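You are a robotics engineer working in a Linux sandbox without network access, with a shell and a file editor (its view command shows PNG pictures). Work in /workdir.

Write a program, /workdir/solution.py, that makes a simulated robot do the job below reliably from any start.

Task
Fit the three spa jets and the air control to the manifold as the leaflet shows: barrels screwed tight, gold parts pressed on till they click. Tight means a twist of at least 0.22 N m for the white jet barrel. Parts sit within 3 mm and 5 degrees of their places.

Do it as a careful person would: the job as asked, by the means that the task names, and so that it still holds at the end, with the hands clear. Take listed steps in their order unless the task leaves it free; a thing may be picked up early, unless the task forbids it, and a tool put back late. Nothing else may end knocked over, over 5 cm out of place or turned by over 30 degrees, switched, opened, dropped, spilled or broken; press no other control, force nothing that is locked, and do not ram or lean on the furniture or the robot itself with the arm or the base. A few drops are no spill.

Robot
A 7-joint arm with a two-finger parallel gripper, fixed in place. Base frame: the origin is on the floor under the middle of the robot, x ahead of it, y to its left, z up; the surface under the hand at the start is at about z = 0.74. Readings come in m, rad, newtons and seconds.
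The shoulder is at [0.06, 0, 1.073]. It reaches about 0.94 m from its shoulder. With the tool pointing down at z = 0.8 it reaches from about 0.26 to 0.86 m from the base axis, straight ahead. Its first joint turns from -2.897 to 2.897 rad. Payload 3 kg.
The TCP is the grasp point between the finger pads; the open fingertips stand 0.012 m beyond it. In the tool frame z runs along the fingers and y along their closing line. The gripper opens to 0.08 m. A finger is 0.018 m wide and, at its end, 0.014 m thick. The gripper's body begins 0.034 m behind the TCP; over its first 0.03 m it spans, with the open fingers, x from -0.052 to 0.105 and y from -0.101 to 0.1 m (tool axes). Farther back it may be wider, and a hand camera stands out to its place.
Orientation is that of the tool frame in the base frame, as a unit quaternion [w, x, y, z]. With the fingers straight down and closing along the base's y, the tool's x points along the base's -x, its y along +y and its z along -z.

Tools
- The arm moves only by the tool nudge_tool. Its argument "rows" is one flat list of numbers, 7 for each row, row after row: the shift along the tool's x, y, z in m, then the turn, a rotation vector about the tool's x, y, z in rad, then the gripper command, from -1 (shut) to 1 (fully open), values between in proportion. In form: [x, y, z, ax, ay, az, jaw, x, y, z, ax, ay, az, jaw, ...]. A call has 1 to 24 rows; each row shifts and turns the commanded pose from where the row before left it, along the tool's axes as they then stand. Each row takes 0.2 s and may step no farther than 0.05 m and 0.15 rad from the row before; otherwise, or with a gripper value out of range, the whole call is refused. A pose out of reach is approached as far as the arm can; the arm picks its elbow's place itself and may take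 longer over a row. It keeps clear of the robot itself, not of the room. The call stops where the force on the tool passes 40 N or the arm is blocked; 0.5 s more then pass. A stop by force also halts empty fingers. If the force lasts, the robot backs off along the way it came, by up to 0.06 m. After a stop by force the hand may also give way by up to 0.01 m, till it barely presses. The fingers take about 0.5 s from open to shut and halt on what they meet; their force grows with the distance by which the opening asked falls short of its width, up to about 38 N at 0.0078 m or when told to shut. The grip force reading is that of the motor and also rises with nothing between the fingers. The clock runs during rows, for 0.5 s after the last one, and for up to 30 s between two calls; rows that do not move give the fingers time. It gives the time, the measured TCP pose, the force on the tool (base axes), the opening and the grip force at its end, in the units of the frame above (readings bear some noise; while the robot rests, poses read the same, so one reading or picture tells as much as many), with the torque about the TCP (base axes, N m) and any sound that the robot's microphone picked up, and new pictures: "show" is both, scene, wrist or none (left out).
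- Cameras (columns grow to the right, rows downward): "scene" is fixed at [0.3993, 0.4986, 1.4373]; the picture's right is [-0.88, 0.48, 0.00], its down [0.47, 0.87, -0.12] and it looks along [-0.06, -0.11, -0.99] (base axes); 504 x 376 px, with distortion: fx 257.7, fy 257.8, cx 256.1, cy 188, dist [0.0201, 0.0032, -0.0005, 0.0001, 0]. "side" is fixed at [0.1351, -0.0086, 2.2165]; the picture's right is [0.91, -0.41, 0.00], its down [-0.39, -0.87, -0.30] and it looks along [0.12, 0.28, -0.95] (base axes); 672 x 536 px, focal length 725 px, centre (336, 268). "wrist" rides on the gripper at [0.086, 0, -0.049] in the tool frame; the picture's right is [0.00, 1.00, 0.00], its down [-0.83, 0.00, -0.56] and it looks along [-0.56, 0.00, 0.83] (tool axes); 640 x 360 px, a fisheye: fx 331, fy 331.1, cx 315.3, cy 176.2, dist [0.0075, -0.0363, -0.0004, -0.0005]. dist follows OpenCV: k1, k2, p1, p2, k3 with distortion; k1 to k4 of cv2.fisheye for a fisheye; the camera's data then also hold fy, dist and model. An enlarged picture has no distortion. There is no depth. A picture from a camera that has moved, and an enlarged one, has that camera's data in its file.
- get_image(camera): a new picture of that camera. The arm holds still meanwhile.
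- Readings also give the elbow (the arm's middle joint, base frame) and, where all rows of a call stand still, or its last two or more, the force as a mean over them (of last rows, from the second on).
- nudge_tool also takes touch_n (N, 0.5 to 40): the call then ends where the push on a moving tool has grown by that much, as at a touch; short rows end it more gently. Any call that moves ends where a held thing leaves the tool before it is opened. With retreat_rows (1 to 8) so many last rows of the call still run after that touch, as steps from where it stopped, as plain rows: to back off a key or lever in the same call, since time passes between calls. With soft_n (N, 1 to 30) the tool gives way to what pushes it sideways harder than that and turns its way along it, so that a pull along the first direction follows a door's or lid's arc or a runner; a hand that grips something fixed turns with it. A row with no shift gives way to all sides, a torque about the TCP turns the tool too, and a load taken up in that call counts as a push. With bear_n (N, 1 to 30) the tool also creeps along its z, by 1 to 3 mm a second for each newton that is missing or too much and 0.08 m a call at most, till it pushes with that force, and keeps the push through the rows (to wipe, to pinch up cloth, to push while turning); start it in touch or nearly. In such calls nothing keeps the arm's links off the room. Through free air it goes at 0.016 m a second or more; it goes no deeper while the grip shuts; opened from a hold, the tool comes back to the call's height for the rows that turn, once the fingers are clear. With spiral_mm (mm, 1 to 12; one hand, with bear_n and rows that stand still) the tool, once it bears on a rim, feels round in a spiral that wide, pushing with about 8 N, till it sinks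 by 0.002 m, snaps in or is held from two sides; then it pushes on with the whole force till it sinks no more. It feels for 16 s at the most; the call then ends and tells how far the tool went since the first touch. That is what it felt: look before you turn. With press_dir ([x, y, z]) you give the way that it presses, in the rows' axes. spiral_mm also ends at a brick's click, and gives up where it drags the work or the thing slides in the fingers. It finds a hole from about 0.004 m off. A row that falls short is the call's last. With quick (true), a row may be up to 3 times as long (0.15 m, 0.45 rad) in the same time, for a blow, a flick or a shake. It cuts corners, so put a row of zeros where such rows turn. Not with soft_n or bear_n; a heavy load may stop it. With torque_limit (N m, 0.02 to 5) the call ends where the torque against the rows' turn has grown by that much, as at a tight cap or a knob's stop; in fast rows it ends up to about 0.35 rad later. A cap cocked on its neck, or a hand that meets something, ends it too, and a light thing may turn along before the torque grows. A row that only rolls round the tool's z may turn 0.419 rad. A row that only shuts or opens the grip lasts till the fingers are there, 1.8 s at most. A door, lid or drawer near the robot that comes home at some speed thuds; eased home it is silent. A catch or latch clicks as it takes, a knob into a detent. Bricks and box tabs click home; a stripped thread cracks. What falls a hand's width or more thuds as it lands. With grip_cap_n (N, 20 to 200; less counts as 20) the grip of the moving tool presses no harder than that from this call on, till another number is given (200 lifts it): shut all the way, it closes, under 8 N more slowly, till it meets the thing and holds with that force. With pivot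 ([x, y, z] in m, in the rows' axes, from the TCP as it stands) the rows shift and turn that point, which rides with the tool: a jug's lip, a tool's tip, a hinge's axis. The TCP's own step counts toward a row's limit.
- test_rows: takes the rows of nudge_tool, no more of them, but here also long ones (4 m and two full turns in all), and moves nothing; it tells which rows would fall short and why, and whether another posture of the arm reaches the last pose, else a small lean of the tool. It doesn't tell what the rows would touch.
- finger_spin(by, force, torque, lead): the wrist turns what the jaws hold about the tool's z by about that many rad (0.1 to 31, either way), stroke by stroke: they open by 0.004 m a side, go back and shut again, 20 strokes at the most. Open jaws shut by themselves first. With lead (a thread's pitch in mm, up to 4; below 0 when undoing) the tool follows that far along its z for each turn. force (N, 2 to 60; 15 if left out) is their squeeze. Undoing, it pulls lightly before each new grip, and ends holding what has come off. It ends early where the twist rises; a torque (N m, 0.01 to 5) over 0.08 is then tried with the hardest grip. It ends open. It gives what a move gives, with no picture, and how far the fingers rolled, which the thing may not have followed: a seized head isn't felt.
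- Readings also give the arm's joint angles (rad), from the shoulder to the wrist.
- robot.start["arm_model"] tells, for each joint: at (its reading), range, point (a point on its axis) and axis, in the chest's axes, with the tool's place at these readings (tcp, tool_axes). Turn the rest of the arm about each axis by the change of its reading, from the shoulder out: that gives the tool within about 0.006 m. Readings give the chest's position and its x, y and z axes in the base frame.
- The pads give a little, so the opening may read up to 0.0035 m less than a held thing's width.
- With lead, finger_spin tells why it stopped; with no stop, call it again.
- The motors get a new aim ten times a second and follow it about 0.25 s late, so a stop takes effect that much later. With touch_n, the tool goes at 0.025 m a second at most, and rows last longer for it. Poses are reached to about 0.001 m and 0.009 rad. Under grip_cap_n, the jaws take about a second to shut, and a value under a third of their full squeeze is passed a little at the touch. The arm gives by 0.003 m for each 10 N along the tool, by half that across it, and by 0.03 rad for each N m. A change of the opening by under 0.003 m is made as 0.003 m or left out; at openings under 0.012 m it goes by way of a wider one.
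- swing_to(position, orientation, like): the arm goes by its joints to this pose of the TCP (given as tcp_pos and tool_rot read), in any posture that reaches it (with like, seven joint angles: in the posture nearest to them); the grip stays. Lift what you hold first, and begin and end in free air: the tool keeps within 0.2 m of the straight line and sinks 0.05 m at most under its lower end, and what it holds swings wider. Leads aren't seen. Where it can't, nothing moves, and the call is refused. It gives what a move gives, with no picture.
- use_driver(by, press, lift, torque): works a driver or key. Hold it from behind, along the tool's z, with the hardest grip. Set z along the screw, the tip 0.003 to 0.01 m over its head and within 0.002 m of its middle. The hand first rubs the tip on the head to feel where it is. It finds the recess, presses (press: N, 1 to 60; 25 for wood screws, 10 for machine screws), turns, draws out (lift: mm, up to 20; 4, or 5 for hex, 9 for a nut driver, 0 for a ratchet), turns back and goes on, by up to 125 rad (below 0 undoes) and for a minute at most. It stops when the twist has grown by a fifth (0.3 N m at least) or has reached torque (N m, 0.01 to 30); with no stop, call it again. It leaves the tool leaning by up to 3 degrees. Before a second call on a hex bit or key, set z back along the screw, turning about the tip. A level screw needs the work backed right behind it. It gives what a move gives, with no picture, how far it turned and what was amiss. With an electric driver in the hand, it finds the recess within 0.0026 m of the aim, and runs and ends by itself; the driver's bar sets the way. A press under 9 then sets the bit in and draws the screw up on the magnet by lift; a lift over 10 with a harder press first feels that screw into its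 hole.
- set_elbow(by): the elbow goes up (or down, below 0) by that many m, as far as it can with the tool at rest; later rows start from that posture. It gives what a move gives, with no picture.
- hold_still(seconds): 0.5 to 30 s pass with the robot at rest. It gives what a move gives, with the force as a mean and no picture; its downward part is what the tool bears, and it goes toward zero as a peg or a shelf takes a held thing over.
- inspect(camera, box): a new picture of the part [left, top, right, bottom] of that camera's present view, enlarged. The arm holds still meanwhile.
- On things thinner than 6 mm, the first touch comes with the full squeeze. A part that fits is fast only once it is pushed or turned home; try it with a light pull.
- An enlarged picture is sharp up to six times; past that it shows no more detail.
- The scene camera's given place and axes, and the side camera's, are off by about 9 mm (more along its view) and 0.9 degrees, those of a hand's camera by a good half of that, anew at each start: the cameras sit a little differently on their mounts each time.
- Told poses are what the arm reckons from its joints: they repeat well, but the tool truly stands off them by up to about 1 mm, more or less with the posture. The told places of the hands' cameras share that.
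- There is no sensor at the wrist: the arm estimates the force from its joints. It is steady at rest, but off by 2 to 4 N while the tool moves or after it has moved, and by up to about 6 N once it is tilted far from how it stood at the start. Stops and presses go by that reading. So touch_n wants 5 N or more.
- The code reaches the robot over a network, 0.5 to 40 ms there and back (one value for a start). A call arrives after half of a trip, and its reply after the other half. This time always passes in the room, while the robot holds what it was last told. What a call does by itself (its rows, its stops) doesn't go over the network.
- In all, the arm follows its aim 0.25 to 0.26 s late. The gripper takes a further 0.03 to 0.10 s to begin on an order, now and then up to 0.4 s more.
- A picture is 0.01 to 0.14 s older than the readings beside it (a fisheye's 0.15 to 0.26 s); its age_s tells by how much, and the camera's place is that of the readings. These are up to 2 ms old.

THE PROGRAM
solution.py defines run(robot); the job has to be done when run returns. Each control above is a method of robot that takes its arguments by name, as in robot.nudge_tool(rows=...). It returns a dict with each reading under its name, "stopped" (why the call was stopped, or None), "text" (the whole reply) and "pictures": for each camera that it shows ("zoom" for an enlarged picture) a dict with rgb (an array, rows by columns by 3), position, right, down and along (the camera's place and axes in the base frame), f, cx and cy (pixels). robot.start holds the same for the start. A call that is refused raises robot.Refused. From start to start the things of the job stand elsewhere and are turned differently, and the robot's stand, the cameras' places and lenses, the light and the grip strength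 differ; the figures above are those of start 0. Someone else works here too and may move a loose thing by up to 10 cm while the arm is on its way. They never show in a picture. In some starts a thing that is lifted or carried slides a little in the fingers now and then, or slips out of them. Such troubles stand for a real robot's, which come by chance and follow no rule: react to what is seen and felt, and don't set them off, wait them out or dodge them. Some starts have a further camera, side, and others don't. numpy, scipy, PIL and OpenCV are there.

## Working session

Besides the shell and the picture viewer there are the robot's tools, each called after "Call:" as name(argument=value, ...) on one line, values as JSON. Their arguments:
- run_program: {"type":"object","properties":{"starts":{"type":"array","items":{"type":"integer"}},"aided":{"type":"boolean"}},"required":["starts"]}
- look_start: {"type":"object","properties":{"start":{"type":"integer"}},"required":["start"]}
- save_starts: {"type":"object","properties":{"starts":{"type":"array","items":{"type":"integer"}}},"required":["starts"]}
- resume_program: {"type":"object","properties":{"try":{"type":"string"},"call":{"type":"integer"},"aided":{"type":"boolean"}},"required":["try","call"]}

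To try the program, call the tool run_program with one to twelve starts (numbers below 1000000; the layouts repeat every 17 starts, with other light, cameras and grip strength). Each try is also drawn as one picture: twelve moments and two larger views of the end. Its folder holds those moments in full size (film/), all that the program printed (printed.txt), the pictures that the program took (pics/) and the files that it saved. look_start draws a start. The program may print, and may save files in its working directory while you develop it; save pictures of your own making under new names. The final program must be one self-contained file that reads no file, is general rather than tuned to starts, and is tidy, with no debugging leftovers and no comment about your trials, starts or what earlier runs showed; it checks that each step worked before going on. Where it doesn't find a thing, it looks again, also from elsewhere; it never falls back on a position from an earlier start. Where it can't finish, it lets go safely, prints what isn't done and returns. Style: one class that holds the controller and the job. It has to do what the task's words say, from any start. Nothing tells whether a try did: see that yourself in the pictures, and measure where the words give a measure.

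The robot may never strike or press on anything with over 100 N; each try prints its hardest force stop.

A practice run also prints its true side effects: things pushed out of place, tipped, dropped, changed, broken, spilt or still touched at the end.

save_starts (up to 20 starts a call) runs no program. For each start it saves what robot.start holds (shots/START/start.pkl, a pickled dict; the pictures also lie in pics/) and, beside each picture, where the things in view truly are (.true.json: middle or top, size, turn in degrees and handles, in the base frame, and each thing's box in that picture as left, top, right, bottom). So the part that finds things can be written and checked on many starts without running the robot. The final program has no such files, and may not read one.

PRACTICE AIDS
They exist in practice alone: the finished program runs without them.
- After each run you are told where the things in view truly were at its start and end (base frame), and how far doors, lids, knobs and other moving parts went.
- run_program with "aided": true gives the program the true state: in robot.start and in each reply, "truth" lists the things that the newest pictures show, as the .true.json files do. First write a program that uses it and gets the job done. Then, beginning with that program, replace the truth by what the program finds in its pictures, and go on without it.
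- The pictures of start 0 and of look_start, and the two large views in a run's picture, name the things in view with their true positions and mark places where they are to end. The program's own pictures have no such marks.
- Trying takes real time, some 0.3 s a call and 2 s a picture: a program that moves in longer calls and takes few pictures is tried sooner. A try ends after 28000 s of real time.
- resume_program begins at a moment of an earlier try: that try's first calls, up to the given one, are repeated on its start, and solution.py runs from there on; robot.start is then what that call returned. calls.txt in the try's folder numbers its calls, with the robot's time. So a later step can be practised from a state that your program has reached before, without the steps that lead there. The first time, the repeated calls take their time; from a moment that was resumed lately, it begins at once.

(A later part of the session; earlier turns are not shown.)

```bash
cd /workdir/runs; for d in 023_*; do echo $d; grep -c . $d/log.txt; tail -n 2 $d/log.txt | cut -c1-200; done; grep -v "survey\|=====" 023_start1/log.txt | cut -c1-170
```

```text
023_start1
148
#310 t=778 port cap s=0.89 d [-0.1  0.4 -0.7] ax [ 0.2 -0.1] 
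#311 t=781 END
023_start2
22
#61 t=125 SETBACK the gasket is no longer where it was
#61 t=125 END
023_start3
28
#75 t=136 SETBACK the gasket is no longer where it was
#75 t=136 END
023_start5
33
#83 t=151 SETBACK the nozzle didn't go in
#83 t=151 END
#26 t=58 up gasket s=0.51 d [-1.2  0.2  0. ] ax [ 0. -0.] true-off [ 1.  -0.4 -0.2] tilt 0
#26 t=58 take gasket [264.  514.9 759.6] s=0.76 yaw 2.70 pitch 0.00 room 3
#30 t=65 held [0.  0.  8.4] w=20.7
#32 t=69 hand gasket s=0.51 d [-0.2  0.5  0.3] ax [ 1.  -1.2] true-off [ 3.3 -2.1  1.1] tilt 6
#34 t=72 inserted true-off [ 3.  -3.1 24.8] tilt 6 [ 0.3 -0.2 24.6] F [0.6, -0.7, 0.0]
#38 t=75 port gasket s=0.49 d [0.2 0.1 3.5] ax [ 1.1 -2.3] true-off [ 1.8 -2.2 10.2] tilt 41
#42 t=82 up gasket s=0.50 d [-1.4  0.4  0. ] ax [ 0. -0.] true-off [ 0.4 -0.  -0.2] tilt 0
#42 t=82 take gasket [330.5 567.5 759.5] s=0.78 yaw 2.70 pitch 0.00 room 3
#46 t=88 held [0.  0.  7.5] w=20.7
#48 t=92 hand gasket s=0.56 d [ 3.3  1.  -0.7] ax [ 5.  -0.4] true-off [-1.7  3.6 -1.9] tilt 6
#50 t=94 inserted true-off [ 0.6  0.6 24.8] tilt 6 [ 0.8 -0.1 25.8] F [1.2, 0.8, -1.7]
#54 t=98 port gasket s=0.39 d [-0.4  0.9  3.5] ax [ 0.  -2.3] true-off [ 0.  -1.3  9.3] tilt 30
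#58 t=104 up gasket s=0.63 d [-0.8  0.6  0. ] ax [ 0. -0.] true-off [-0.1 -0.4 -0.2] tilt 0
#58 t=104 take gasket [203.7 471.9 759.2] s=0.80 yaw 2.53 pitch 0.00 room 3
#62 t=111 held [-0.3  0.   8.3] w=20.3
#64 t=114 hand gasket s=0.53 d [ 0.4  0.8 -0.6] ax [ 0.6 -0.6] true-off [-0.2  1.8 -0.9] tilt 7
#66 t=116 inserted true-off [-0.9  0.4 23.8] tilt 7 [-0.1 -0.6 24.1] F [-0.6, -0.8, 0.0]
#70 t=120 port gasket s=0.41 d [-6.3 -4.8 -0.6] ax [ 2.3 -0.5] true-off [ 5.3  4.2 14.4] tilt 28
#74 t=127 up nozzle s=0.98 d [0.7 1.  0. ] ax [0. 0.] true-off [-0.3 -0.8 -0.6] tilt 0
#74 t=127 take nozzle [374.5 273.  741.3] s=0.93 yaw 0.79 pitch 0.00 room 20
#77 t=132 held [ 0.  -0.  29.5] w=13.7
#79 t=136 hand nozzle s=0.88 d [ 0.1  0.2 -0.3] ax [-0.1 -0.9] true-off [ 0.   0.7 -1.3] tilt 1
   #81 nudge_tool {'touch_n': 10} ['stopped in row 7: the force on the tool changed by as much as was asked; the commanded pose now lies on the ro'] F [-1.0, -0.2, -0.3]
#81 t=140 inserted true-off [-0.  -0.1  0.2] tilt 0 [0.3 0.  0.5] F [-1.0, -0.2, -0.3]
#85 t=144 port nozzle s=0.99 d [ 0.5 -0.1  0.9] ax [0.  0.1] true-off [-0.5  0.  -1.7] tilt 0
#89 t=151 up nozzle s=0.98 d [-1.1  0.4  0. ] ax [-0.  0.] true-off [ 0.8 -0.6 -0.6] tilt 0
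#89 t=151 take nozzle [ 83.6 524.1 740.9] s=0.91 yaw 2.36 pitch 0.00 room 60
#92 t=155 held [ 0.2  0.  29.6] w=13.7
#94 t=160 hand nozzle s=0.87 d [ 0.1  0.  -0.5] ax [0. 0.] true-off [ 0.2  0.2 -1.4] tilt 0
#96 t=163 inserted true-off [-0.4 -0.4  0.2] tilt 0 [-0.2 -0.2  0.4] F [-0.2, -2.8, 1.8]
#100 t=167 port nozzle s=0.95 d [-0.1 -0.1  0.8] ax [-0.   0.1] true-off [-0.3  0.7 -1.6] tilt 0
#104 t=174 up nozzle s=0.97 d [-0.9  0.5  0. ] ax [-0.  0.] true-off [ 0.2 -0.7 -0.6] tilt 0
#104 t=174 take nozzle [150.5 653.9 741.2] s=0.92 yaw 2.36 pitch 0.00 room 60
#107 t=178 held [-0.1 -0.  29.4] w=13.3
#109 t=182 hand nozzle s=0.87 d [ 0.  -0.1  0.1] ax [-0.1  0.1] true-off [-0.2  0.6 -0.7] tilt 0
#111 t=186 inserted true-off [ 0.1  0.4 -0.8] tilt 0 [-0.1 -0.1  1. ] F [0.2, -2.3, 4.7]
#115 t=190 port nozzle s=0.95 d [-0.3 -0.   0.6] ax [0.3 0.3] true-off [ 0.4  0.5 -1.5] tilt 0
#119 t=198 up barrel s=0.60 d [0.7 1.2 0. ] ax [-0. -0.] true-off [-0.4 -1.1 -0.1] tilt 0
#119 t=198 take barrel [316.4 350.  741.3] s=0.81 yaw 0.78 pitch -0.12 room 9
#122 t=204 held [ 2.2 -0.  29. ] w=44.5
#124 t=208 hand barrel s=0.83 d [-0.6  0.1  0.1] ax [ 0.1 -0.1] true-off [ 0.7 -0.3 -0.9] tilt 0
   #126 nudge_tool {'touch_n': 10} ['stopped in row 11: the force on the tool changed by as much as was asked; the commanded pose now lies on the r'] F [0.2, -1.6, 0.2]
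#126 t=213 inserted true-off [-0.   0.9  5.9] tilt 0 [0.1 0.3 7.3] F [0.2, -1.6, 0.2]
   #129 finger_spin {'by': 12, 'force': 15, 'torque': 0.32, 'lead': 2.0} ['fingers rolled: 12.008', 'strokes: 5'] F [-0.7, -0.7, -2.0]
   #130 finger_spin {'by': 12, 'force': 15, 'torque': 0.32, 'lead': 2.0} ['fingers rolled: 7.016', 'strokes: 5', 'stopped: the twist at the wrist rose to the torque asked
#133 t=305 port barrel s=0.94 d [-0.1  0.5  0.9] ax [ 0.2 -0.3] true-off [ 0.1  0.4 -1. ] tilt 0
#137 t=312 up barrel s=0.61 d [-1.  -0.5  0. ] ax [0. 0.] true-off [ 0.8  0.3 -0.1] tilt 0
#137 t=312 take barrel [477.4 470.9 741.5] s=0.81 yaw 3.40 pitch 0.00 room 11
#140 t=317 held [-0.   0.  27.9] w=44.1
#142 t=320 hand barrel s=0.92 d [-0.6 -0.1 -0.3] ax [0.5 0.1] true-off [ 0.2 -0.  -1.7] tilt 0
   #144 nudge_tool {'touch_n': 10} ['stopped in row 11: the force on the tool changed by as much as was asked; the commanded pose now lies on the r'] F [-1.5, -1.2, 1.1]
#144 t=325 inserted true-off [-0.4  0.6  5.9] tilt 0 [-0.2 -0.2  6.9] F [-1.5, -1.2, 1.1]
   #147 finger_spin {'by': 12, 'force': 15, 'torque': 0.32, 'lead': 2.0} ['fingers rolled: 12.008', 'strokes: 5'] F [-0.8, -0.6, -0.3]
   #148 finger_spin {'by': 12, 'force': 15, 'torque': 0.32, 'lead': 2.0} ['fingers rolled: 6.824', 'strokes: 4', 'stopped: the twist at the wrist rose to the torque asked
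#151 t=415 port barrel s=0.92 d [-0.4  0.3  1.1] ax [ 0.2 -0.3] true-off [-0.   0.3 -1.1] tilt 0
#153 t=418 SETBACK the spout is no longer where it was
#168 t=449 up barrel s=0.71 d [-0.6  0.9  0. ] ax [ 0. -0.] true-off [ 0.5 -0.8 -0.1] tilt 0
#168 t=449 take barrel [ 27.3 636.8 741.5] s=0.82 yaw 2.36 pitch 0.00 room 60
#171 t=455 held [ 0.7 -0.  28.7] w=44.1
#173 t=459 hand barrel s=0.91 d [-0.4 -0.  -0.2] ax [0.4 0. ] true-off [-0.1 -0.3 -1.3] tilt 0
   #175 nudge_tool {'touch_n': 10} ['stopped in row 11: the force on the tool changed by as much as was asked; the commanded pose now lies on the r'] F [-1.0, -2.4, -2.2]
#175 t=464 inserted true-off [0.1 0.4 5.9] tilt 0 [ 0.3 -0.4  6.9] F [-1.0, -2.4, -2.2]
   #178 finger_spin {'by': 12, 'force': 15, 'torque': 0.32, 'lead': 2.0} ['fingers rolled: 12.008', 'strokes: 5'] F [-0.6, -0.7, -0.8]
   #179 finger_spin {'by': 12, 'force': 15, 'torque': 0.32, 'lead': 2.0} ['fingers rolled: 6.65', 'strokes: 4', 'stopped: the twist at the wrist rose to the torque asked 
#182 t=555 port barrel s=0.92 d [-0.1 -0.1  0.9] ax [ 0.2 -0.2] true-off [ 0.2  0.6 -1. ] tilt 0
#186 t=561 up spout s=0.93 d [-0.4  1.2  0. ] ax [-0.  0.] true-off [ 0.2 -0.5 -0.8] tilt 0
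#186 t=561 take spout [696.1 253.7 741. ] s=0.83 yaw 2.00 pitch 0.00 room 16
#189 t=565 held [-0.7 -0.  37.9] w=13.7
#191 t=568 hand spout s=0.86 d [ 0.2  0.4 -0.3] ax [-0.  -1.8] true-off [ 0.3 -0.1 -1.5] tilt 2
#193 t=572 inserted true-off [-0.   0.9  0.2] tilt 2 [0.6 0.7 0.9] F [-1.3, 0.5, 3.5]
#197 t=576 port spout s=0.96 d [0.6 0.6 0.5] ax [ 0.1 -0.4] true-off [ 0.4  0.3 -1.3] tilt 0
#201 t=582 up spout s=0.95 d [ 0.1 -0.6 -0. ] ax [0. 0.] true-off [-0.   1.  -0.8] tilt 0
#201 t=582 take spout [690.7  49.3 739.9] s=0.82 yaw 2.35 pitch 0.00 room 33
#204 t=586 held [ 0.3  0.  37.5] w=13.7
#206 t=591 hand spout s=0.87 d [-0.1 -0.1 -1.4] ax [-0.2  0.4] true-off [-0.4  0.5 -0.7] tilt 1
   #208 nudge_tool {'touch_n': 10} ['stopped in row 6: the force on the tool changed by as much as was asked; the commanded pose now lies on the ro'] F [-0.3, -0.7, 2.3]
   #209 nudge_tool {'bear_n': 12, 'spiral_mm': 4, 'press_dir': [-0.0018485527172624615, 0.0007642285043227924, 0.9999979994018211]} ['the tool went since the first touch:
#210 t=612 inserted true-off [ 0.6 -0.4 -0.8] tilt 0 [ 0.5 -0.7 -1.6] F [0.8, -0.4, 6.0]
#214 t=617 port spout s=0.97 d [-0.1 -0.5  0.4] ax [ 0.1 -0.3] true-off [-0.4  0.1 -1.2] tilt 0
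#218 t=624 up spout s=0.90 d [-0.7  0.6  0. ] ax [-0.  0.] true-off [ 0.9 -1.  -0.8] tilt 0
#218 t=624 take spout [772.7  64.4 741. ] s=0.88 yaw 2.36 pitch 0.00 room 41
#221 t=628 held [ 0.6 -0.  36.6] w=13.7
#223 t=633 hand spout s=0.91 d [ 0.1  0.4 -0.2] ax [ 0.1 -1.5] true-off [-0.1  1.1 -1.1] tilt 2
   #225 nudge_tool {'touch_n': 10} ['stopped in row 6: the force on the tool changed by as much as was asked; the commanded pose now lies on the ro'] F [-0.8, -1.3, 2.0]
   #226 nudge_tool {'bear_n': 12, 'spiral_mm': 4, 'press_dir': [0.002921535475859339, -0.0033854617115878583, 0.9999900015897476]} ['the tool went since the first touch: 
#227 t=649 inserted true-off [-0.9  0.4  0.2] tilt 5 [-1.9  1.1  0.8] F [0.7, -2.7, 4.5]
#231 t=653 port spout s=0.98 d [-0.5  0.2  0.7] ax [ 0.2 -0.3] true-off [ 0.5  0.2 -1.5] tilt 0
#235 t=660 up ring s=0.95 d [0.2 0.6 0. ] ax [-0. -0.] true-off [-0.6 -0.3 -1. ] tilt 0
#235 t=660 take ring [608.3 357.8 740.8] s=0.95 yaw 1.14 pitch 0.00 room 8
#238 t=665 held [-0.1  0.  14.6] w=54.6
#240 t=669 hand ring s=0.90 d [ 0.4  0.  -0.7] ax [ 0.3 -0.1] true-off [-0.3  0.9 -1.8] tilt 0
   #242 nudge_tool {'touch_n': 10} ['stopped in row 13: the force on the tool changed by as much as was asked; the commanded pose now lies on the r'] F [0.3, -0.8, 0.1]
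#242 t=674 inserted true-off [1.  0.9 1.1] tilt 0 [0.4 0.3 2.1] F [0.3, -0.8, 0.1]
   #243 nudge_tool {'touch_n': 22} ['heard: snap', 'stopped in row 4: the force on the tool changed by as much as was asked; the commanded pose now lies on the ro'] F [-2
#243 t=675 pressed -1.3
#247 t=680 port ring s=0.94 d [0.1 0.4 0.9] ax [-0.   0.1] true-off [-0.2  0.5 -0.9] tilt 0
#251 t=686 up ring s=0.50 d [-1.4  0.2  0. ] ax [ 0. -0.] true-off [ 1.4 -0.7 -1. ] tilt 0
#251 t=686 take ring [325.7 224.5 741.3] s=0.94 yaw 3.06 pitch 0.00 room 13
#254 t=691 held [-0.1 -0.  14.6] w=55.4
#256 t=694 hand ring s=0.90 d [-0.2  0.  -0.1] ax [0.3 0.1] true-off [ 0.3  0.7 -1.2] tilt 1
   #258 nudge_tool {'touch_n': 10} ['stopped in row 13: the force on the tool changed by as much as was asked; the commanded pose now lies on the r'] F [0.2, -1.7, 1.2]
#258 t=699 inserted true-off [-0.4  0.6  1.1] tilt 0 [-0.4  0.2  2.6] F [0.2, -1.7, 1.2]
   #259 nudge_tool {'touch_n': 22} ['heard: snap', 'stopped in row 4: the force on the tool changed by as much as was asked; the commanded pose now lies on the ro'] F [0.
#259 t=700 pressed -1.5
#263 t=704 port ring s=0.93 d [-0.5  0.   0.7] ax [-0.   0.1] true-off [ 0.1  0.6 -0.7] tilt 0
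#267 t=710 up ring s=0.92 d [-0.7  0.4  0. ] ax [ 0. -0.] true-off [ 0.7 -0.3 -0.9] tilt 0
#267 t=710 take ring [561.6  69.9 740.8] s=0.91 yaw 2.36 pitch 0.00 room 34
#270 t=715 held [ 0.2  0.  13.9] w=56.2
#272 t=720 hand ring s=0.89 d [ 0.6  0.  -0.5] ax [ 0.2 -0.1] true-off [-0.2 -0.  -1.6] tilt 0
   #274 nudge_tool {'touch_n': 10} ['stopped in row 14: the force on the tool changed by as much as was asked; the commanded pose now lies on the r'] F [-0.4, -0.7, 2.0]
#274 t=725 inserted true-off [1.1 0.4 1.1] tilt 0 [0.4 0.4 1.8] F [-0.4, -0.7, 2.0]
   #275 nudge_tool {'touch_n': 22} ['heard: snap', 'stopped in row 4: the force on the tool changed by as much as was asked; the commanded pose now lies on the ro'] F [0.
#275 t=726 pressed -0.8
#279 t=730 port ring s=0.94 d [ 0.1 -0.1  0.8] ax [-0.   0.1] true-off [-0.1  0.6 -0.7] tilt 0
#283 t=738 up spool s=0.96 d [-0.7  0.9  0. ] ax [-0.  0.] true-off [ 0.6 -0.3 -0.2] tilt 0
#283 t=738 take spool [ 735.8 -109.1  740.8] s=0.72 yaw 2.36 pitch 0.00 room 54
#286 t=743 held [ 0.6  0.  29.2] w=26.5
#288 t=748 hand spool s=0.89 d [ 0.1 -0.  -0.3] ax [0.4 0.1] true-off [ 0.4 -0.4 -1.4] tilt 0
#290 t=751 inserted true-off [ 0.8  0.3 -0.8] tilt 0 [0.4 0.1 0.1] F [-0.3, -0.9, 0.8]
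#294 t=755 port spool s=0.95 d [-0.  -0.2 -0. ] ax [ 0.3 -0.3] true-off [ 0.8  0.5 -0.8] tilt 0
#298 t=761 up cap s=0.93 d [-0.3  0.1 -0. ] ax [-0.  0.] 
#298 t=761 take cap [718.3  -9.2 739.5] s=0.77 yaw 2.36 pitch 0.00 room 60
#301 t=766 held [-0.   0.  14.8] w=38.6
#303 t=769 hand cap s=0.92 d [ 0.8  0.  -0.4] ax [ 0.  -0.1] 
#305 t=773 inserted  [0.2 0.9 0.8] F [-0.8, -1.4, 3.6]
   #306 nudge_tool {'touch_n': 22} ['heard: snap', 'stopped in row 4: the force on the tool changed by as much as was asked; the commanded pose now lies on the ro'] F [-1
#306 t=774 pressed -1.2
#310 t=778 port cap s=0.89 d [-0.1  0.4 -0.7] ax [ 0.2 -0.1] 
#311 t=781 END
```

```bash
cd /workdir; wc -l dev/sol.py; sed -n 1,640p dev/sol.py
```

```text
1309 dev/sol.py
"""Fits three spa jets and the air control to the manifold, guided by the wrist camera.

A pose is the array [x, y, z, yaw, pitch] of the TCP. At pitch 0 the fingers point down and the
wrist camera looks toward the yaw; a positive pitch raises the camera's side of the hand.
"""
from itertools import product
from types import SimpleNamespace as Record

import cv2
import numpy as np
from scipy.optimize import least_squares
from scipy.spatial.transform import Rotation

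MM = 0.001
UP = np.array([0.0, 0.0, 1.0])

# Half sections in mm, as (radius, height over the foot, 1 where the edge shows as a crease).
SECTIONS = {
    "port": [(10.5, 0, 0), (15.05, 0, 1), (15.05, 18.6, 0), (14.1, 20.1, 1), (11.5, 20.1, 1),
             (10.5, 19.1, 1)],
    "gasket": [(15.5, 0, 0), (23, 0, 0), (23, 4, 1), (15.5, 4, 1)],
    "nozzle": [(4, 0, 1), (9.3, 0, 1), (10, 0.7, 0), (10, 11.7, 0), (13.5, 11.7, 0),
               (13.5, 14.7, 1), (7.5, 16.2, 0), (7.25, 28.8, 1), (4, 28.8, 1)],
    "barrel": [(15.5, 0, 1), (22.5, 0, 1), (22.5, 33.5, 0), (22.1, 35.4, 1), (19.1, 35.4, 0),
               (19.1, 44.6, 0), (18.1, 45.7, 1), (11.5, 45.7, 0), (10.5, 44.6, 1),
               (10.5, 33.7, 0), (15.5, 33.7, 0)],
    "spout": [(5.45, 0, 1), (8.8, 0, 1), (10, 1.2, 0), (10, 7, 0), (13.1, 8.1, 0), (14, 14.6, 0),
              (12.6, 19, 0), (7.5, 25.1, 0), (7.5, 33.1, 1), (5.45, 33.1, 1)],
    "ring": [(20.5, 0, 1), (28.6, 0, 1), (28.6, 13, 0), (26.1, 21.6, 1), (13.2, 25.4, 1),
             (13.3, 22.2, 0), (19.5, 10, 0)],
    "spool": [(0, 0, 0), (9.3, 0, 1), (10, 0.8, 0), (10, 15.5, 0), (14, 15.5, 0), (14, 27.2, 1),
              (4, 27.2, 0), (4, 39, 0), (3, 40, 1), (0, 40, 0)],
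    "cap": [(4.5, 0, 1), (18, 0, 1), (20.1, 2.5, 0), (20.1, 14.5, 0), (17.1, 22, 1), (0, 23, 0),
            (0, 13, 0), (4.5, 13, 0)],
}
# Per part: its colour, then in mm: the width gripped, the TCP's height over the foot in that
# grip, the height of the widest place, and the foot's height over the plate when it is home.
PARTS = {
    "gasket": ("black", 46, 3, 2, 0),
    "nozzle": ("blue", 15, 29.5, 13, 8.2),
    "barrel": ("pale", 45, 28, 22, 4),
    "spout": ("pale", 15, 37.5, 14.6, 42),
    "ring": ("gold", 57, 14.5, 7, 40),
    "spool": ("red", 28, 29.5, 21, 4.6),
    "cap": ("gold", 40, 15, 8, 32),
}
JETS, AIR = (1, 2, 3), 0
STEPS = [(kind, port) for kind in ("gasket", "nozzle", "barrel", "spout", "ring") for port in JETS]
STEPS += [("spool", AIR), ("cap", AIR)]

TABLE_GUESS = 0.74
PLATE_HEIGHT, PLATE_HALF, PORT_PITCH = 0.062, (0.168, 0.046), 0.082
PEG_HEIGHT, PEG_PITCH = 0.018, 0.08
LEAFLET_HALF, LEAFLET_DEPTH, LEAFLET_HEIGHT, LEAFLET_LEAN = 0.213, 0.195, 0.29, 0.577
THREAD_PITCH, THREAD_TRAVEL, TIGHT = 2.0, 0.006, 0.32
GASKET_SQUASHED = 0.022
SURE = 0.55
# How freely a part may shift (m) along and turn (rad) about three axes to meet a picture's edges.
UPRIGHT = (0.01, 0.01, 1e-5, 1e-5, 1e-5, 1e-5)
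LOOSE = (0.01, 0.01, 0.005, 0.2, 0.2, 0.2)
IN_HAND = (0.002, 0.0005, 0.004, 0.01, 0.1, 1e-5)
ON_PORT = (0.0007, 0.0007, 0.01, 0.03, 0.03, 1e-5)
FITTING_LEAN, SETTING_PITCH = 0.42, (-0.5, 0.88)

# The hand in tool axes, as boxes (x0, x1, y0, y1, z0, z1) in mm; a finger's y is from its pad.
FINGER = [(-9, 9, 0, 14, -2, 12), (-10, 10, 0, 20, -12, -2), (-11, 11, 0, 26, -34, -12)]
BODY = [(-21, 21, -101, 101, -45, -34), (-30, 30, -101, 101, -100, -45),
        (-52, -30, -32, 32, -81, -45), (30, 73, -14, 14, -83, -58), (73, 108, -14, 14, -83, -50),
        (-48, 48, -48, 48, -230, -100)]
SHOULDER = np.array([0.06, 0.0, 1.073])
ARM_SPAN, NEAREST = 0.712, 0.29
YAW_RANGE = 3.25
VIEW_LIMIT = 0.3


class Setback(Exception):
    """An attempt went wrong in a way that a new attempt may mend."""


class Unfinished(Exception):
    """The job can't go on."""


class SpaJetFitter:
    """The controller and the job."""

    def __init__(self, robot):
        self.robot = robot
        self.heard = ""
        self.take_reading(robot.start)
        self.aim = self.pose[:3], self.rot
        self.opening = 0.08
        self.held = None
        wrist = robot.start["pictures"]["wrist"]
        axes = np.array([wrist["right"], wrist["down"], wrist["along"]]).T
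        self.lens = Record(axes=self.rot.T @ axes, f=wrist["f"], size=wrist["rgb"].shape[1::-1],
                           centre=np.array([wrist["cx"], wrist["cy"]]))
        self.mount = np.r_[(wrist["position"] - self.pose[:3]) @ axes, 0, 0, 0]
        self.finger, self.body = self.box_points(FINGER), self.box_points(BODY)
        self.shapes = {kind: self.make_shape(kind) for kind in SECTIONS}
        self.table = TABLE_GUESS
        self.heading = 0.0
        self.ports = self.leaflet = self.strip = self.table_edge = self.lost = None
        self.table_hue = self.white_hue = None
        self.things, self.fitted = [], []

    # ---------------------------------------------------------------- geometry

    @staticmethod
    def unit(vector):
        return vector / (np.linalg.norm(vector, axis=-1, keepdims=True) + 1e-12)

    @staticmethod
    def level(angle):
        """The horizontal unit vector at this heading."""
        return np.array([np.cos(angle), np.sin(angle), 0.0])

    @staticmethod
    def orient(yaw, pitch):
        c, s, cp, sp = np.cos(yaw), np.sin(yaw), np.cos(pitch), np.sin(pitch)
        return np.array([[-c * cp, -s, -c * sp], [-s * cp, c, -s * sp], [sp, 0, -cp]])

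    @staticmethod
    def wrap(angle, near):
        """The same angle, counted within half a turn of another."""
        return near + (angle - near + np.pi) % (2 * np.pi) - np.pi

    @staticmethod
    def azimuth(point):
        return np.arctan2(point[1], point[0] - SHOULDER[0])

    @staticmethod
    def box_points(boxes):
        """Points spread over the faces of these boxes."""
        clouds = []
        for box in boxes:
            low, high = np.array(box[::2]), np.array(box[1::2])
            step = 10 if high[2] > -60 else 24
            ticks = [np.linspace(a, b, int(np.ceil((b - a) / step)) + 1) for a, b in zip(low, high)]
            cloud = np.array(list(product(*ticks)))
            clouds.append(cloud[((cloud == low) | (cloud == high)).any(1)])
        return np.vstack(clouds) * MM

    def frame(self, axis):
        """Three rows of a frame whose last row is this axis."""
        side = self.unit(np.cross(np.eye(3)[np.abs(axis).argmin()], axis))
        return np.array([side, np.cross(axis, side), axis])

    @staticmethod
    def raster(layers):
        """A map, in cells of 0.1 mm, of the inside of sections given as (kind, lift in m)."""
        solid = np.zeros((700, 400), np.uint8)
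        for kind, lift in layers:
            section = np.array(SECTIONS[kind])[:, :2] + [0, 5 + lift / MM]
            cv2.fillPoly(solid, [np.round(section * 10).astype(np.int32)], 1)
        solid[[0, -1]] = 0
        return cv2.erode(solid, np.ones((5, 5), np.uint8))

    def make_shape(self, kind):
        section = np.array(SECTIONS[kind], float)
        shape = Record(kind=kind, section=section[:, :2] * MM, crease=section[:, 2] > 0,
                       solid=self.raster([(kind, 0)]), strain=np.eye(3))
        shape.radius, shape.height = shape.section.max(0)
        if kind in PARTS:
            shape.colour = PARTS[kind][0]
            shape.width, shape.grip, shape.waist, shape.seat = np.array(PARTS[kind][1:]) * MM
        return shape

    @staticmethod
    def underside(shape, axis):
        """How far a part with this axis reaches below the middle of its foot."""
        radius, height = shape.section.T
        return np.max(radius * np.hypot(*axis[:2]) - height * axis[2])

    def rest_tilts(self, shape):
        """The tilts at which a part can lie still on a level surface."""
        both = np.vstack([shape.section, shape.section * [-1, 1]]).astype(np.float32)
        hull = cv2.convexHull(both)[:, 0]
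        sides = np.roll(hull, -1, 0) - hull
        middle = np.array([0, 0.48 * shape.height])
        share = ((middle - hull) * sides).sum(1) / (sides ** 2).sum(1)
        tilts = np.abs(np.arctan2(sides[:, 1], sides[:, 0]))
        long = np.linalg.norm(sides, axis=1) > 3.5 * MM
        return np.unique(np.round(tilts[long & (np.abs(share - 0.5) < 1.0)], 3))

    def manifold_point(self, along, ahead=0.0, height=0.0):
        """A point by its way toward the jets' end, toward the labels' side and over the table."""
        middle = np.r_[self.ports.mean(0)[:2], self.table + height]
        return middle + along * self.level(self.heading) + ahead * self.level(self.heading + np.pi / 2)

    # ---------------------------------------------------------------- clearance

    def stack_blocks(self):
        """The ports and what is fitted to them, as blocks.

        A block is a rounded upright box: (x, y, heading, half length, half width, rounding, top).
        """
        return [(*self.ports[port, :2], 0, 0, 0, shape.radius, self.ports[port, 2] + seat + shape.height)
                for port in range(4) for shape, seat in self.stack(port)]

    def manifold_blocks(self):
        middle = (*self.ports.mean(0)[:2], self.heading)
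        return [(*middle, *PLATE_HALF, 0, self.ports[0, 2]),
                (*middle, PLATE_HALF[0] + 0.03, 0.014, 0, self.table + 0.012)]

    def leaflet_blocks(self):
        """The leaning leaflet and its stand, as a flight of steps."""
        if self.leaflet is None:
            return []
        foot, heading = self.leaflet
        heights = np.linspace(0, LEAFLET_HEIGHT, 16)
        blocks = []
        for low, high in zip(heights, heights[1:]):
            front = low * LEAFLET_LEAN
            middle = foot + (front + LEAFLET_DEPTH) / 2 * self.level(heading - np.pi / 2)
            blocks.append((*middle[:2], heading, LEAFLET_HALF, (LEAFLET_DEPTH - front) / 2, 0.006,
                           self.table + high))
        return blocks

    def obstacles(self, without=None):
        """All that the hand must keep off; until the table is mapped, all below the leaflet's top."""
        if self.table_edge is None:
            return np.array([(0, 0, 0, 2, 2, 0, self.table + LEAFLET_HEIGHT)])
        blocks = self.stack_blocks() + self.manifold_blocks() + self.leaflet_blocks()
        if self.strip is not None:
            middle, heading = self.strip
            blocks.append((*middle[:2], heading, 0.112, 0.032, 0, self.table + 0.008))
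            for way in (-PEG_PITCH, 0, PEG_PITCH):
                peg = middle + way * self.level(heading)
                blocks.append((*peg[:2], 0, 0, 0, 0.019, self.table + PEG_HEIGHT + 0.005))
        for thing in self.things:
            if thing is not without:
                shape = thing.shape
                spread = shape.radius if thing.sure and thing.axis[2] > 0.99 else (
                    np.hypot(shape.radius, shape.height / 2) + (0 if thing.sure else 0.004))
                top = thing.foot[2] + self.underside(shape, -thing.axis)
                blocks.append((*self.middle(thing)[:2], 0, 0, 0, spread, top))
        return np.array(blocks)

    @staticmethod
    def middle(thing):
        return thing.foot + thing.axis * thing.shape.height / 2

    @staticmethod
    def gaps(points, blocks):
        """The horizontal distance from each point to each block."""
        dx, dy = points[:, :1] - blocks[:, 0], points[:, 1:2] - blocks[:, 1]
        c, s = np.cos(blocks[:, 2]), np.sin(blocks[:, 2])
        return np.hypot(np.maximum(np.abs(dx * c + dy * s) - blocks[:, 3], 0),
                        np.maximum(np.abs(dy * c - dx * s) - blocks[:, 4], 0)) - blocks[:, 5]

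    def wrist(self, pose):
        """Where the arm's wrist joint stands for this pose."""
        along = self.orient(*pose[3:])[:, 2]
        inward = -self.level(self.azimuth(pose))
        return pose[:3] - 0.207 * along + 0.088 * self.unit(inward - along * (inward @ along))

    def overreach(self, pose):
        return np.linalg.norm(self.wrist(pose) - SHOULDER) - ARM_SPAN

    def reachable(self, pose):
        return (self.overreach(pose) < 0 and np.hypot(*pose[:2]) > NEAREST
                and abs(pose[3] - self.azimuth(pose)) < YAW_RANGE)

    def within_reach(self, pose):
        """The pose, drawn in or pushed out as far as the arm needs."""
        outward = max(NEAREST + 0.01 - np.hypot(*pose[:2]), 0) - 1.2 * max(self.overreach(pose), 0)
        return pose + np.r_[outward * self.level(self.azimuth(pose)), 0, 0]

    def hand(self, pose, opening):
        """Points on the hand, the wrist and the forearm at this pose."""
        finger = self.finger + [0, opening / 2, 0]
        points = np.vstack([finger, finger * [1, -1, 1], self.body]) @ self.orient(*pose[3:]).T
        ball = 0.068 * self.unit(np.array(list(product((-1.0, 0, 1), (-1, 0, 1), (-1, 0)))))
        wrist = self.wrist(pose)
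        return np.vstack([points + pose[:3]] + [ball + wrist + share * (SHOULDER - wrist)
                                                for share in (0, 0.1, 0.2, 0.3)])

    def clearance(self, pose, opening, blocks):
        """The hand's least distance from the blocks; room overhead counts threefold."""
        points = self.hand(pose, opening)
        if min(points[:, 2].min(), points[2 * len(self.finger):, 2].min() - 0.004) < self.table + 0.5 * MM:
            return -1.0
        blocks = blocks[self.gaps(points[::7], blocks).min(0) < 0.12]
        points = points[points[:, 2] < blocks[:, 6].max(initial=0) + 0.02]
        over = 3 * (points[:, 2:] - blocks[:, 6])
        return np.maximum(self.gaps(points, blocks), over).min(initial=0.06)

    def safe_height(self, pose, blocks, margin=0.02):
        """The least TCP height at this place that keeps the hand and its load clear."""
        points = self.hand(pose, self.opening)
        if self.held is not None:
            rot, shape = self.orient(*pose[3:]), self.held.shape
            turn = np.linspace(0, 2 * np.pi, 16, endpoint=False)
            load = np.vstack([np.c_[r * np.cos(turn), r * np.sin(turn), np.full(16, z)]
                              for r, z in shape.section]) @ self.frame(rot @ self.held.axis)
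            points = np.vstack([points, load + pose[:3] + rot @ self.held.foot])
        blocks = blocks[self.gaps(points[::7], blocks).min(0) < 0.12]
        tops = np.where(self.gaps(points, blocks) < margin, blocks[:, 6], 0).max(1, initial=self.table)
        return pose[2] + (tops - points[:, 2]).max() + margin

    # ---------------------------------------------------------------- motion

    def take_reading(self, reply):
        w, x, y, z = reply["tool_rot"]
        self.rot = Rotation.from_quat([x, y, z, w]).as_matrix()
        position = np.array(reply["tcp_pos"])
        yaw = self.wrap(np.arctan2(-self.rot[0, 1], self.rot[1, 1]),
                        self.azimuth(position) - reply["joint angles"][6])
        self.pose = np.r_[position, yaw, np.arctan2(self.rot[2, 0], -self.rot[2, 2])]
        self.width = reply["grip_width"]
        self.heard += " ".join(line for line in reply["text"].splitlines() if line.startswith("heard"))
< truncated lines 315-386 >
...nspace(0, 1, count)[:, None]
            way = start + share * (goal - start)
            way[:, :3] += detour * np.minimum(4 * np.minimum(share, 1 - share), 1) * self.level(
                self.heading + np.pi / 2)
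            way[:, 2] = min(start[2], goal[2])
            way[1:-1] = np.array([self.within_reach(pose) for pose in way])[1:-1]
            need = np.array([max(self.safe_height(pose, blocks), pose[2]) for pose in way])
            need[[0, -1]] = np.maximum(need[[0, -1]], [start[2], goal[2]])
            run = np.r_[0, np.cumsum(np.maximum(np.linalg.norm(np.diff(way[:, :2], axis=0), axis=1),
                                                0.15 * np.linalg.norm(np.diff(way[:, 3:], axis=0), axis=1)))]
            way[:, 2] = (need - 1.2 * np.abs(run - run[:, None])).max(1)
            excess = way[:, 2].max() - max(start[2], goal[2])
            cost = run[-1] + 4 * excess
            if best is None or cost < best[0]:
                best = cost, way
            if excess < 0.05:
                break
        return best[1][0], best[1], goal

    def travel(self, goal):
        for _ in range(3):
            if self.move(*self.route(goal), speed=0.24 if self.held is None else 0.15):
                return
        raise Setback("the hand didn't get to its place")

    # ---------------------------------------------------------------- pictures

    def camera(self, picture, mount=None):
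        """The place and axes of the camera that took the picture."""
        if picture.tcp is None:
            return picture.eye, picture.axes
        mount = self.mount if mount is None else mount
        return (picture.tcp + picture.axes @ mount[:3],
                picture.axes @ Rotation.from_rotvec(mount[3:]).as_matrix())

    def project(self, picture, points, mount=None):
        eye, axes = self.camera(picture, mount)
        rays = (points - eye) @ axes
        return picture.centre + picture.f * rays[..., :2] / np.maximum(rays[..., 2:], 1e-3)

    def scale(self, picture, point):
        """Pixels per metre at this point."""
        eye, axes = self.camera(picture)
        return picture.f / ((point - eye) @ axes[:, 2])

    def in_view(self, picture, points, border=2):
        """Which points lie in the picture and clear of the fingers."""
        pixels = self.project(picture, points)
        inside = ((pixels > border) & (pixels < np.array(picture.rgb.shape[1::-1]) - border)).all(-1)
        return inside & ((picture.tcp is None) | (pixels[..., 1] < picture.centre[1] + VIEW_LIMIT * picture.f))

    @staticmethod
    def sample(image, pixels):
        pixels = pixels.astype(np.float32)
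        return cv2.remap(image, pixels[..., 0], pixels[..., 1], cv2.INTER_LINEAR,
                         borderMode=cv2.BORDER_REPLICATE)

    @staticmethod
    def develop(shot, tcp=None):
        """A picture with its camera, its hues and its edge strengths by direction."""
        rgb = shot["rgb"].astype(np.float32)
        soft = cv2.GaussianBlur(np.sqrt(rgb + 8), (0, 0), 1.0)
        grain = max(0.06, 2 * np.median(np.linalg.norm(np.gradient(soft, axis=1), axis=2)))
        dy, dx = np.gradient(cv2.resize(soft, None, fx=0.5, fy=0.5, interpolation=cv2.INTER_AREA), axis=(0, 1))
        full = np.sqrt((dx ** 2 + dy ** 2).sum(2)) + 1e-6
        ridges = [np.minimum(full / (4 * grain), 1)
                  * (np.linalg.norm(dx * np.cos(a) + dy * np.sin(a), axis=2) / full) ** 8
                  for a in np.arange(8) * np.pi / 8]
        red, green, blue = np.log(soft ** 2).transpose(2, 0, 1)
        axes = Rotation.from_matrix(np.array([shot["right"], shot["down"], shot["along"]]).T)
        return Record(rgb=rgb, soft=soft, grain=grain, ridges=np.array(ridges, np.float32),
                      hues=np.dstack([red - green, blue - green, green]), tcp=tcp,
                      eye=np.array(shot["position"]), axes=axes.as_matrix(), f=shot["f"],
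                      centre=np.array([shot["cx"], shot["cy"]]))

    def shoot(self, point=None, half_size=None):
        """An enlarged wrist picture of what lies round a point, or of the whole view."""
        pixel, half = self.lens.centre - [0, 33], 240
        if point is not None:
            ray = self.unit((point - self.pose[:3]) @ self.rot @ self.lens.axes - self.mount[:3])
            pixel = self.lens.centre + self.lens.f * np.arccos(ray[2]) * self.unit(ray[:2])
            distance = np.linalg.norm((point - self.pose[:3]) @ self.rot @ self.lens.axes - self.mount[:3])
            half = self.lens.f * np.arctan2(half_size, distance)
        pixel = np.clip(pixel, 8, np.array(self.lens.size) - 8)
        half = np.minimum(half, np.minimum(pixel, self.lens.size - pixel))
        reply = self.robot.inspect(camera="wrist", box=[int(v) for v in (*pixel - half, *pixel + half)])
        return self.develop(reply["pictures"]["zoom"], self.pose[:3].copy())

    def view_pose(self, point, yaw, pitch, rise, distance):
        """The pose from which the point shows so far above the camera's axis, at this distance."""
        axes = self.orient(yaw, pitch) @ self.lens.axes
        eye = point - distance * (axes @ [0, -np.sin(rise), np.cos(rise)])
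        return np.r_[eye - axes @ self.mount[:3], yaw, pitch]

    def eye(self, pose):
        return pose[:3] + self.orient(*pose[3:]) @ self.lens.axes @ self.mount[:3]

    def screening(self, point, pose, blocks):
        """How far the blocks reach into a beam of sight from the camera at this pose to the point."""
        blocks = blocks[self.gaps(point[None], blocks)[0] > 0]
        line = point + np.linspace(0, 1, 25)[:, None] * (self.eye(pose) - point)
        return 0.02 - np.where(line[:, 2:] < blocks[:, 6], self.gaps(line, blocks), 1).min(initial=0.02)

    @staticmethod
    def cheapest(options, penalty):
        """Of options (cost, choice), the choice whose cost and penalty add up to the least."""
        best, least = None, np.inf
        for cost, choice in sorted(options, key=lambda option: option[0]):
            if cost >= least:
                break
            total = cost + penalty(choice)
            if total < least:
                best, least = choice, total
        return best

    def go_look(self, point, yaw, pitch=0.0, distance=0.2, unlike=None):
        """Moves to a clear, steep view of the point, with the hand turned about as asked."""
        options = []
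        for turn, tilt, rise, more in product(np.arange(-6, 7) * np.pi / 6, (pitch, 0, 0.3, 0.6, -0.3),
                                              (0.38, 0.2, 0.0, -0.12), (0, 0.05)):
            pose = self.view_pose(point, yaw + turn, tilt, rise, distance + more)
            if self.reachable(pose):
                sight = self.unit(self.eye(pose) - point)
                cost = np.arccos(sight[2]) + 0.6 * abs(turn) + 1.5 * abs(tilt - pitch) + 2 * more
                if unlike is None or sight @ unlike < np.cos(0.45):
                    options.append((cost, pose))
        blocks = self.obstacles()

        def penalty(pose):
            roomy = self.clearance(pose, self.opening, blocks) > 0.025
            return 40 * self.screening(point, pose, blocks) if roomy else np.inf

        pose = self.cheapest(options, penalty)
        if pose is None:
            raise Setback("there is no view of the place")
        self.travel(pose)

    # ---------------------------------------------------------------- matching shapes to edges

    def outline(self, shape, eye):
        """Points and tangents of the edges that show to an eye given in the part's own frame."""
        r, z = shape.section.T
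        dr, dz = (np.roll(shape.section, -1, 0) - shape.section).T
        away, bearing = np.hypot(*eye[:2]) + 1e-6, np.arctan2(eye[1], eye[0])
        turn = np.linspace(0, 2 * np.pi, 90, endpoint=False)
        facing = dz[:, None] * (away * np.cos(turn - bearing) - r[:, None]) > (dr * (eye[2] - z))[:, None]
        before = np.roll(facing, 1, 0)
        i, j = np.nonzero(np.where(shape.crease[:, None], facing | before, facing != before) & (r[:, None] > 0))
        c, s = np.cos(turn[j]), np.sin(turn[j])
        points, tangents = [np.c_[r[i] * c, r[i] * s, z[i]]], [np.c_[-s, c, 0 * c]]
        for i in np.nonzero(dz > 0.5 * MM)[0]:
            grazing = (r[i] + dr[i] / dz[i] * (eye[2] - z[i])) / away
            if abs(grazing) < 1:
                count = int(np.hypot(dr[i], dz[i]) / MM) + 1
                share = (np.arange(count)[:, None] + 0.5) / count
                for sign in (-1, 1):
                    outward = self.level(bearing + sign * np.arccos(grazing))
                    side = dr[i] * outward + dz[i] * UP
                    points.append(r[i] * outward + z[i] * UP + share * side)
                    tangents.append(np.tile(self.unit(side), (count, 1)))
        points, tangents = np.vstack(points), np.vstack(tangents)
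        march = points[:, None] + self.unit(eye - points)[:, None] * np.arange(0.5, 60, 0.6)[:, None] * MM
        hidden = shape.solid[np.clip((march[..., 2] * 1e4 + 50.5).astype(int), 0, 699),
                             np.minimum((np.hypot(march[..., 0], march[..., 1]) * 1e4 + 0.5).astype(int), 399)]
        shown = ~hidden.any(1)
        return points[shown], tangents[shown]

    def edges(self, picture, shape, foot, axis):
        """A part's expected edges: their offsets from its foot, their pixels and their normals."""
        frame = self.frame(axis) @ shape.strain
        points, tangents = self.outline(shape, (self.camera(picture)[0] - foot) @ np.linalg.inv(frame))
        points, tangents = points @ frame, tangents @ frame
        pixels = self.project(picture, foot + points)
        along = self.unit(self.project(picture, foot + points + 1e-4 * tangents) - pixels)
        return points, pixels, along[:, ::-1] * [1, -1]

    def snap(self, picture, pixels, normals, reach):
        """The way along each normal to the nearest clear edge, and how much to trust it."""
        steps = np.arange(-reach - 1.5, reach + 1.6, 0.5)
        strip = self.sample(picture.soft, pixels[:, None] + normals[:, None] * steps[:, None])
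        slope = np.linalg.norm(strip[:, 2:] - strip[:, :-2], axis=-1)
        left, mid, right, steps = slope[:, :-2], slope[:, 1:-1], slope[:, 2:], steps[2:-2]
        peaks = np.where((mid >= left) & (mid > right), np.sqrt(mid) * np.exp(-(steps / reach) ** 2), 0)
        best = np.arange(len(pixels)), peaks.argmax(1)
        left, mid, right = left[best], mid[best], right[best]
        way = steps[best[1]] + 0.25 * np.clip((left - right) / np.minimum(left - 2 * mid + right, -1e-9), -2, 2)
        usable = (peaks[best] > 0) & (pixels.min(1) > 3) & (pixels.max(1) < len(picture.soft) - 4)
        return way, np.clip(mid / picture.grain - 1, 0, 1) * usable

    @staticmethod
    def best_shift(picture, pixels, normals, reach):
        """The shift in pixels that lays these edges best onto the picture's, and its score."""
        reach, size = int(reach / 2) + 1, picture.ridges.shape[1]
        ridges = np.pad(picture.ridges, ((0, 0), (2 * reach,) * 2, (2 * reach,) * 2))
        bins = np.round(np.arctan2(normals[:, 1], normals[:, 0]) / np.pi * 8).astype(int) % 8
        total = np.zeros((2 * reach + 1,) * 2, np.float32)
        for (u, v), direction in zip(np.round((pixels - 0.5) / 2).astype(int) + reach, bins):
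            if min(u, v) >= 0 and max(u, v) < size + 2 * reach:
                total += ridges[direction, v:v + 2 * reach + 1, u:u + 2 * reach + 1]
        row, column = np.unravel_index(total.argmax(), total.shape)
        return 2.0 * (np.array([column, row]) - reach), total.max() / len(pixels)

    def refine(self, pictures, shape, foot, axis, slack, basis):
        """Moves a part onto the pictures' edges; slack is its play along and about the basis."""
        pivot = foot + axis * shape.height / 2
        spread = np.r_[slack, np.full(2 * len(pictures) - 2, 0.5 * MM)]
        scales = [self.scale(picture, pivot) for picture in pictures]

        def state(x):
            x = x * spread
            drifts = np.r_[0, 0, x[6:]].reshape(-1, 2) * np.array(scales)[:, None]
            return Rotation.from_rotvec(basis @ x[3:6]).as_matrix(), pivot + basis @ x[:3], drifts

        def misses(x):
            turn, centre, drifts = state(x)
            return np.concatenate([
                ((self.project(picture, centre + points @ turn.T) + drift - goals) * normals).sum(1)
                / max(1.0, 0.3 * MM * scale)
                for picture, scale, drift, (points, goals, normals) in zip(pictures, scales, drifts, links)])

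        x = np.zeros(len(spread))
        for reach in (1.4, 0.8, 0.5):
            turn, centre, drifts = state(x)
            now = centre + turn @ (foot - pivot)
            links, trust = [], []
            for picture, scale, drift in zip(pictures, scales, drifts):
                points, pixels, normals = self.edges(picture, shape, now, turn @ axis)
                way, weight = self.snap(picture, pixels + drift, normals, max(2.0, reach * MM * scale))
                links.append(((points + now - centre) @ turn, pixels + drift + normals * way[:, None], normals))
                trust.append(weight)
            trust = np.concatenate(trust)
            x = least_squares(lambda x: np.r_[x, 0.5 * trust * np.arcsinh(2 * misses(x))], x, max_nfev=6).x
        turn, centre, _ = state(x)
        return Record(shape=shape, foot=centre + turn @ (foot - pivot), axis=turn @ axis,
                      support=np.mean(trust * (np.abs(misses(x)) < 1)))

    def match(self, pictures, guesses, search, slack, basis=np.eye(3), keep=1):
        """The best supported part among guesses (shape, foot, axis, normal of its plane of drift)."""
        ranked = []
        for shape, foot, axis, normal in guesses:
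            centre = foot + axis * shape.height / 2
            planes, offsets, total = [0.01 * normal], [0.0], 0.0
            for picture in pictures:
                eye, axes = self.camera(picture)
                _, pixels, normals = self.edges(picture, shape, foot, axis)
                shift, score = self.best_shift(picture, pixels, normals, search * self.scale(picture, centre))
                ray = axes @ np.r_[(self.project(picture, centre) + shift - picture.centre) / picture.f, 1]
                across = self.frame(self.unit(ray))[:2]
                planes, offsets, total = planes + list(across), offsets + list(across @ (eye - centre)), total + score
            moved = np.linalg.lstsq(planes, offsets, rcond=None)[0]
            ranked.append((total - 30 * np.linalg.norm(planes @ moved - offsets), shape, foot + moved, axis))
        ranked.sort(key=lambda entry: -entry[0])
        fits = [self.refine(pictures, *entry[1:], slack, basis) for entry in ranked[:keep]]
        return max(fits, key=lambda fit: fit.support)

    # ---------------------------------------------------------------- finding things
```

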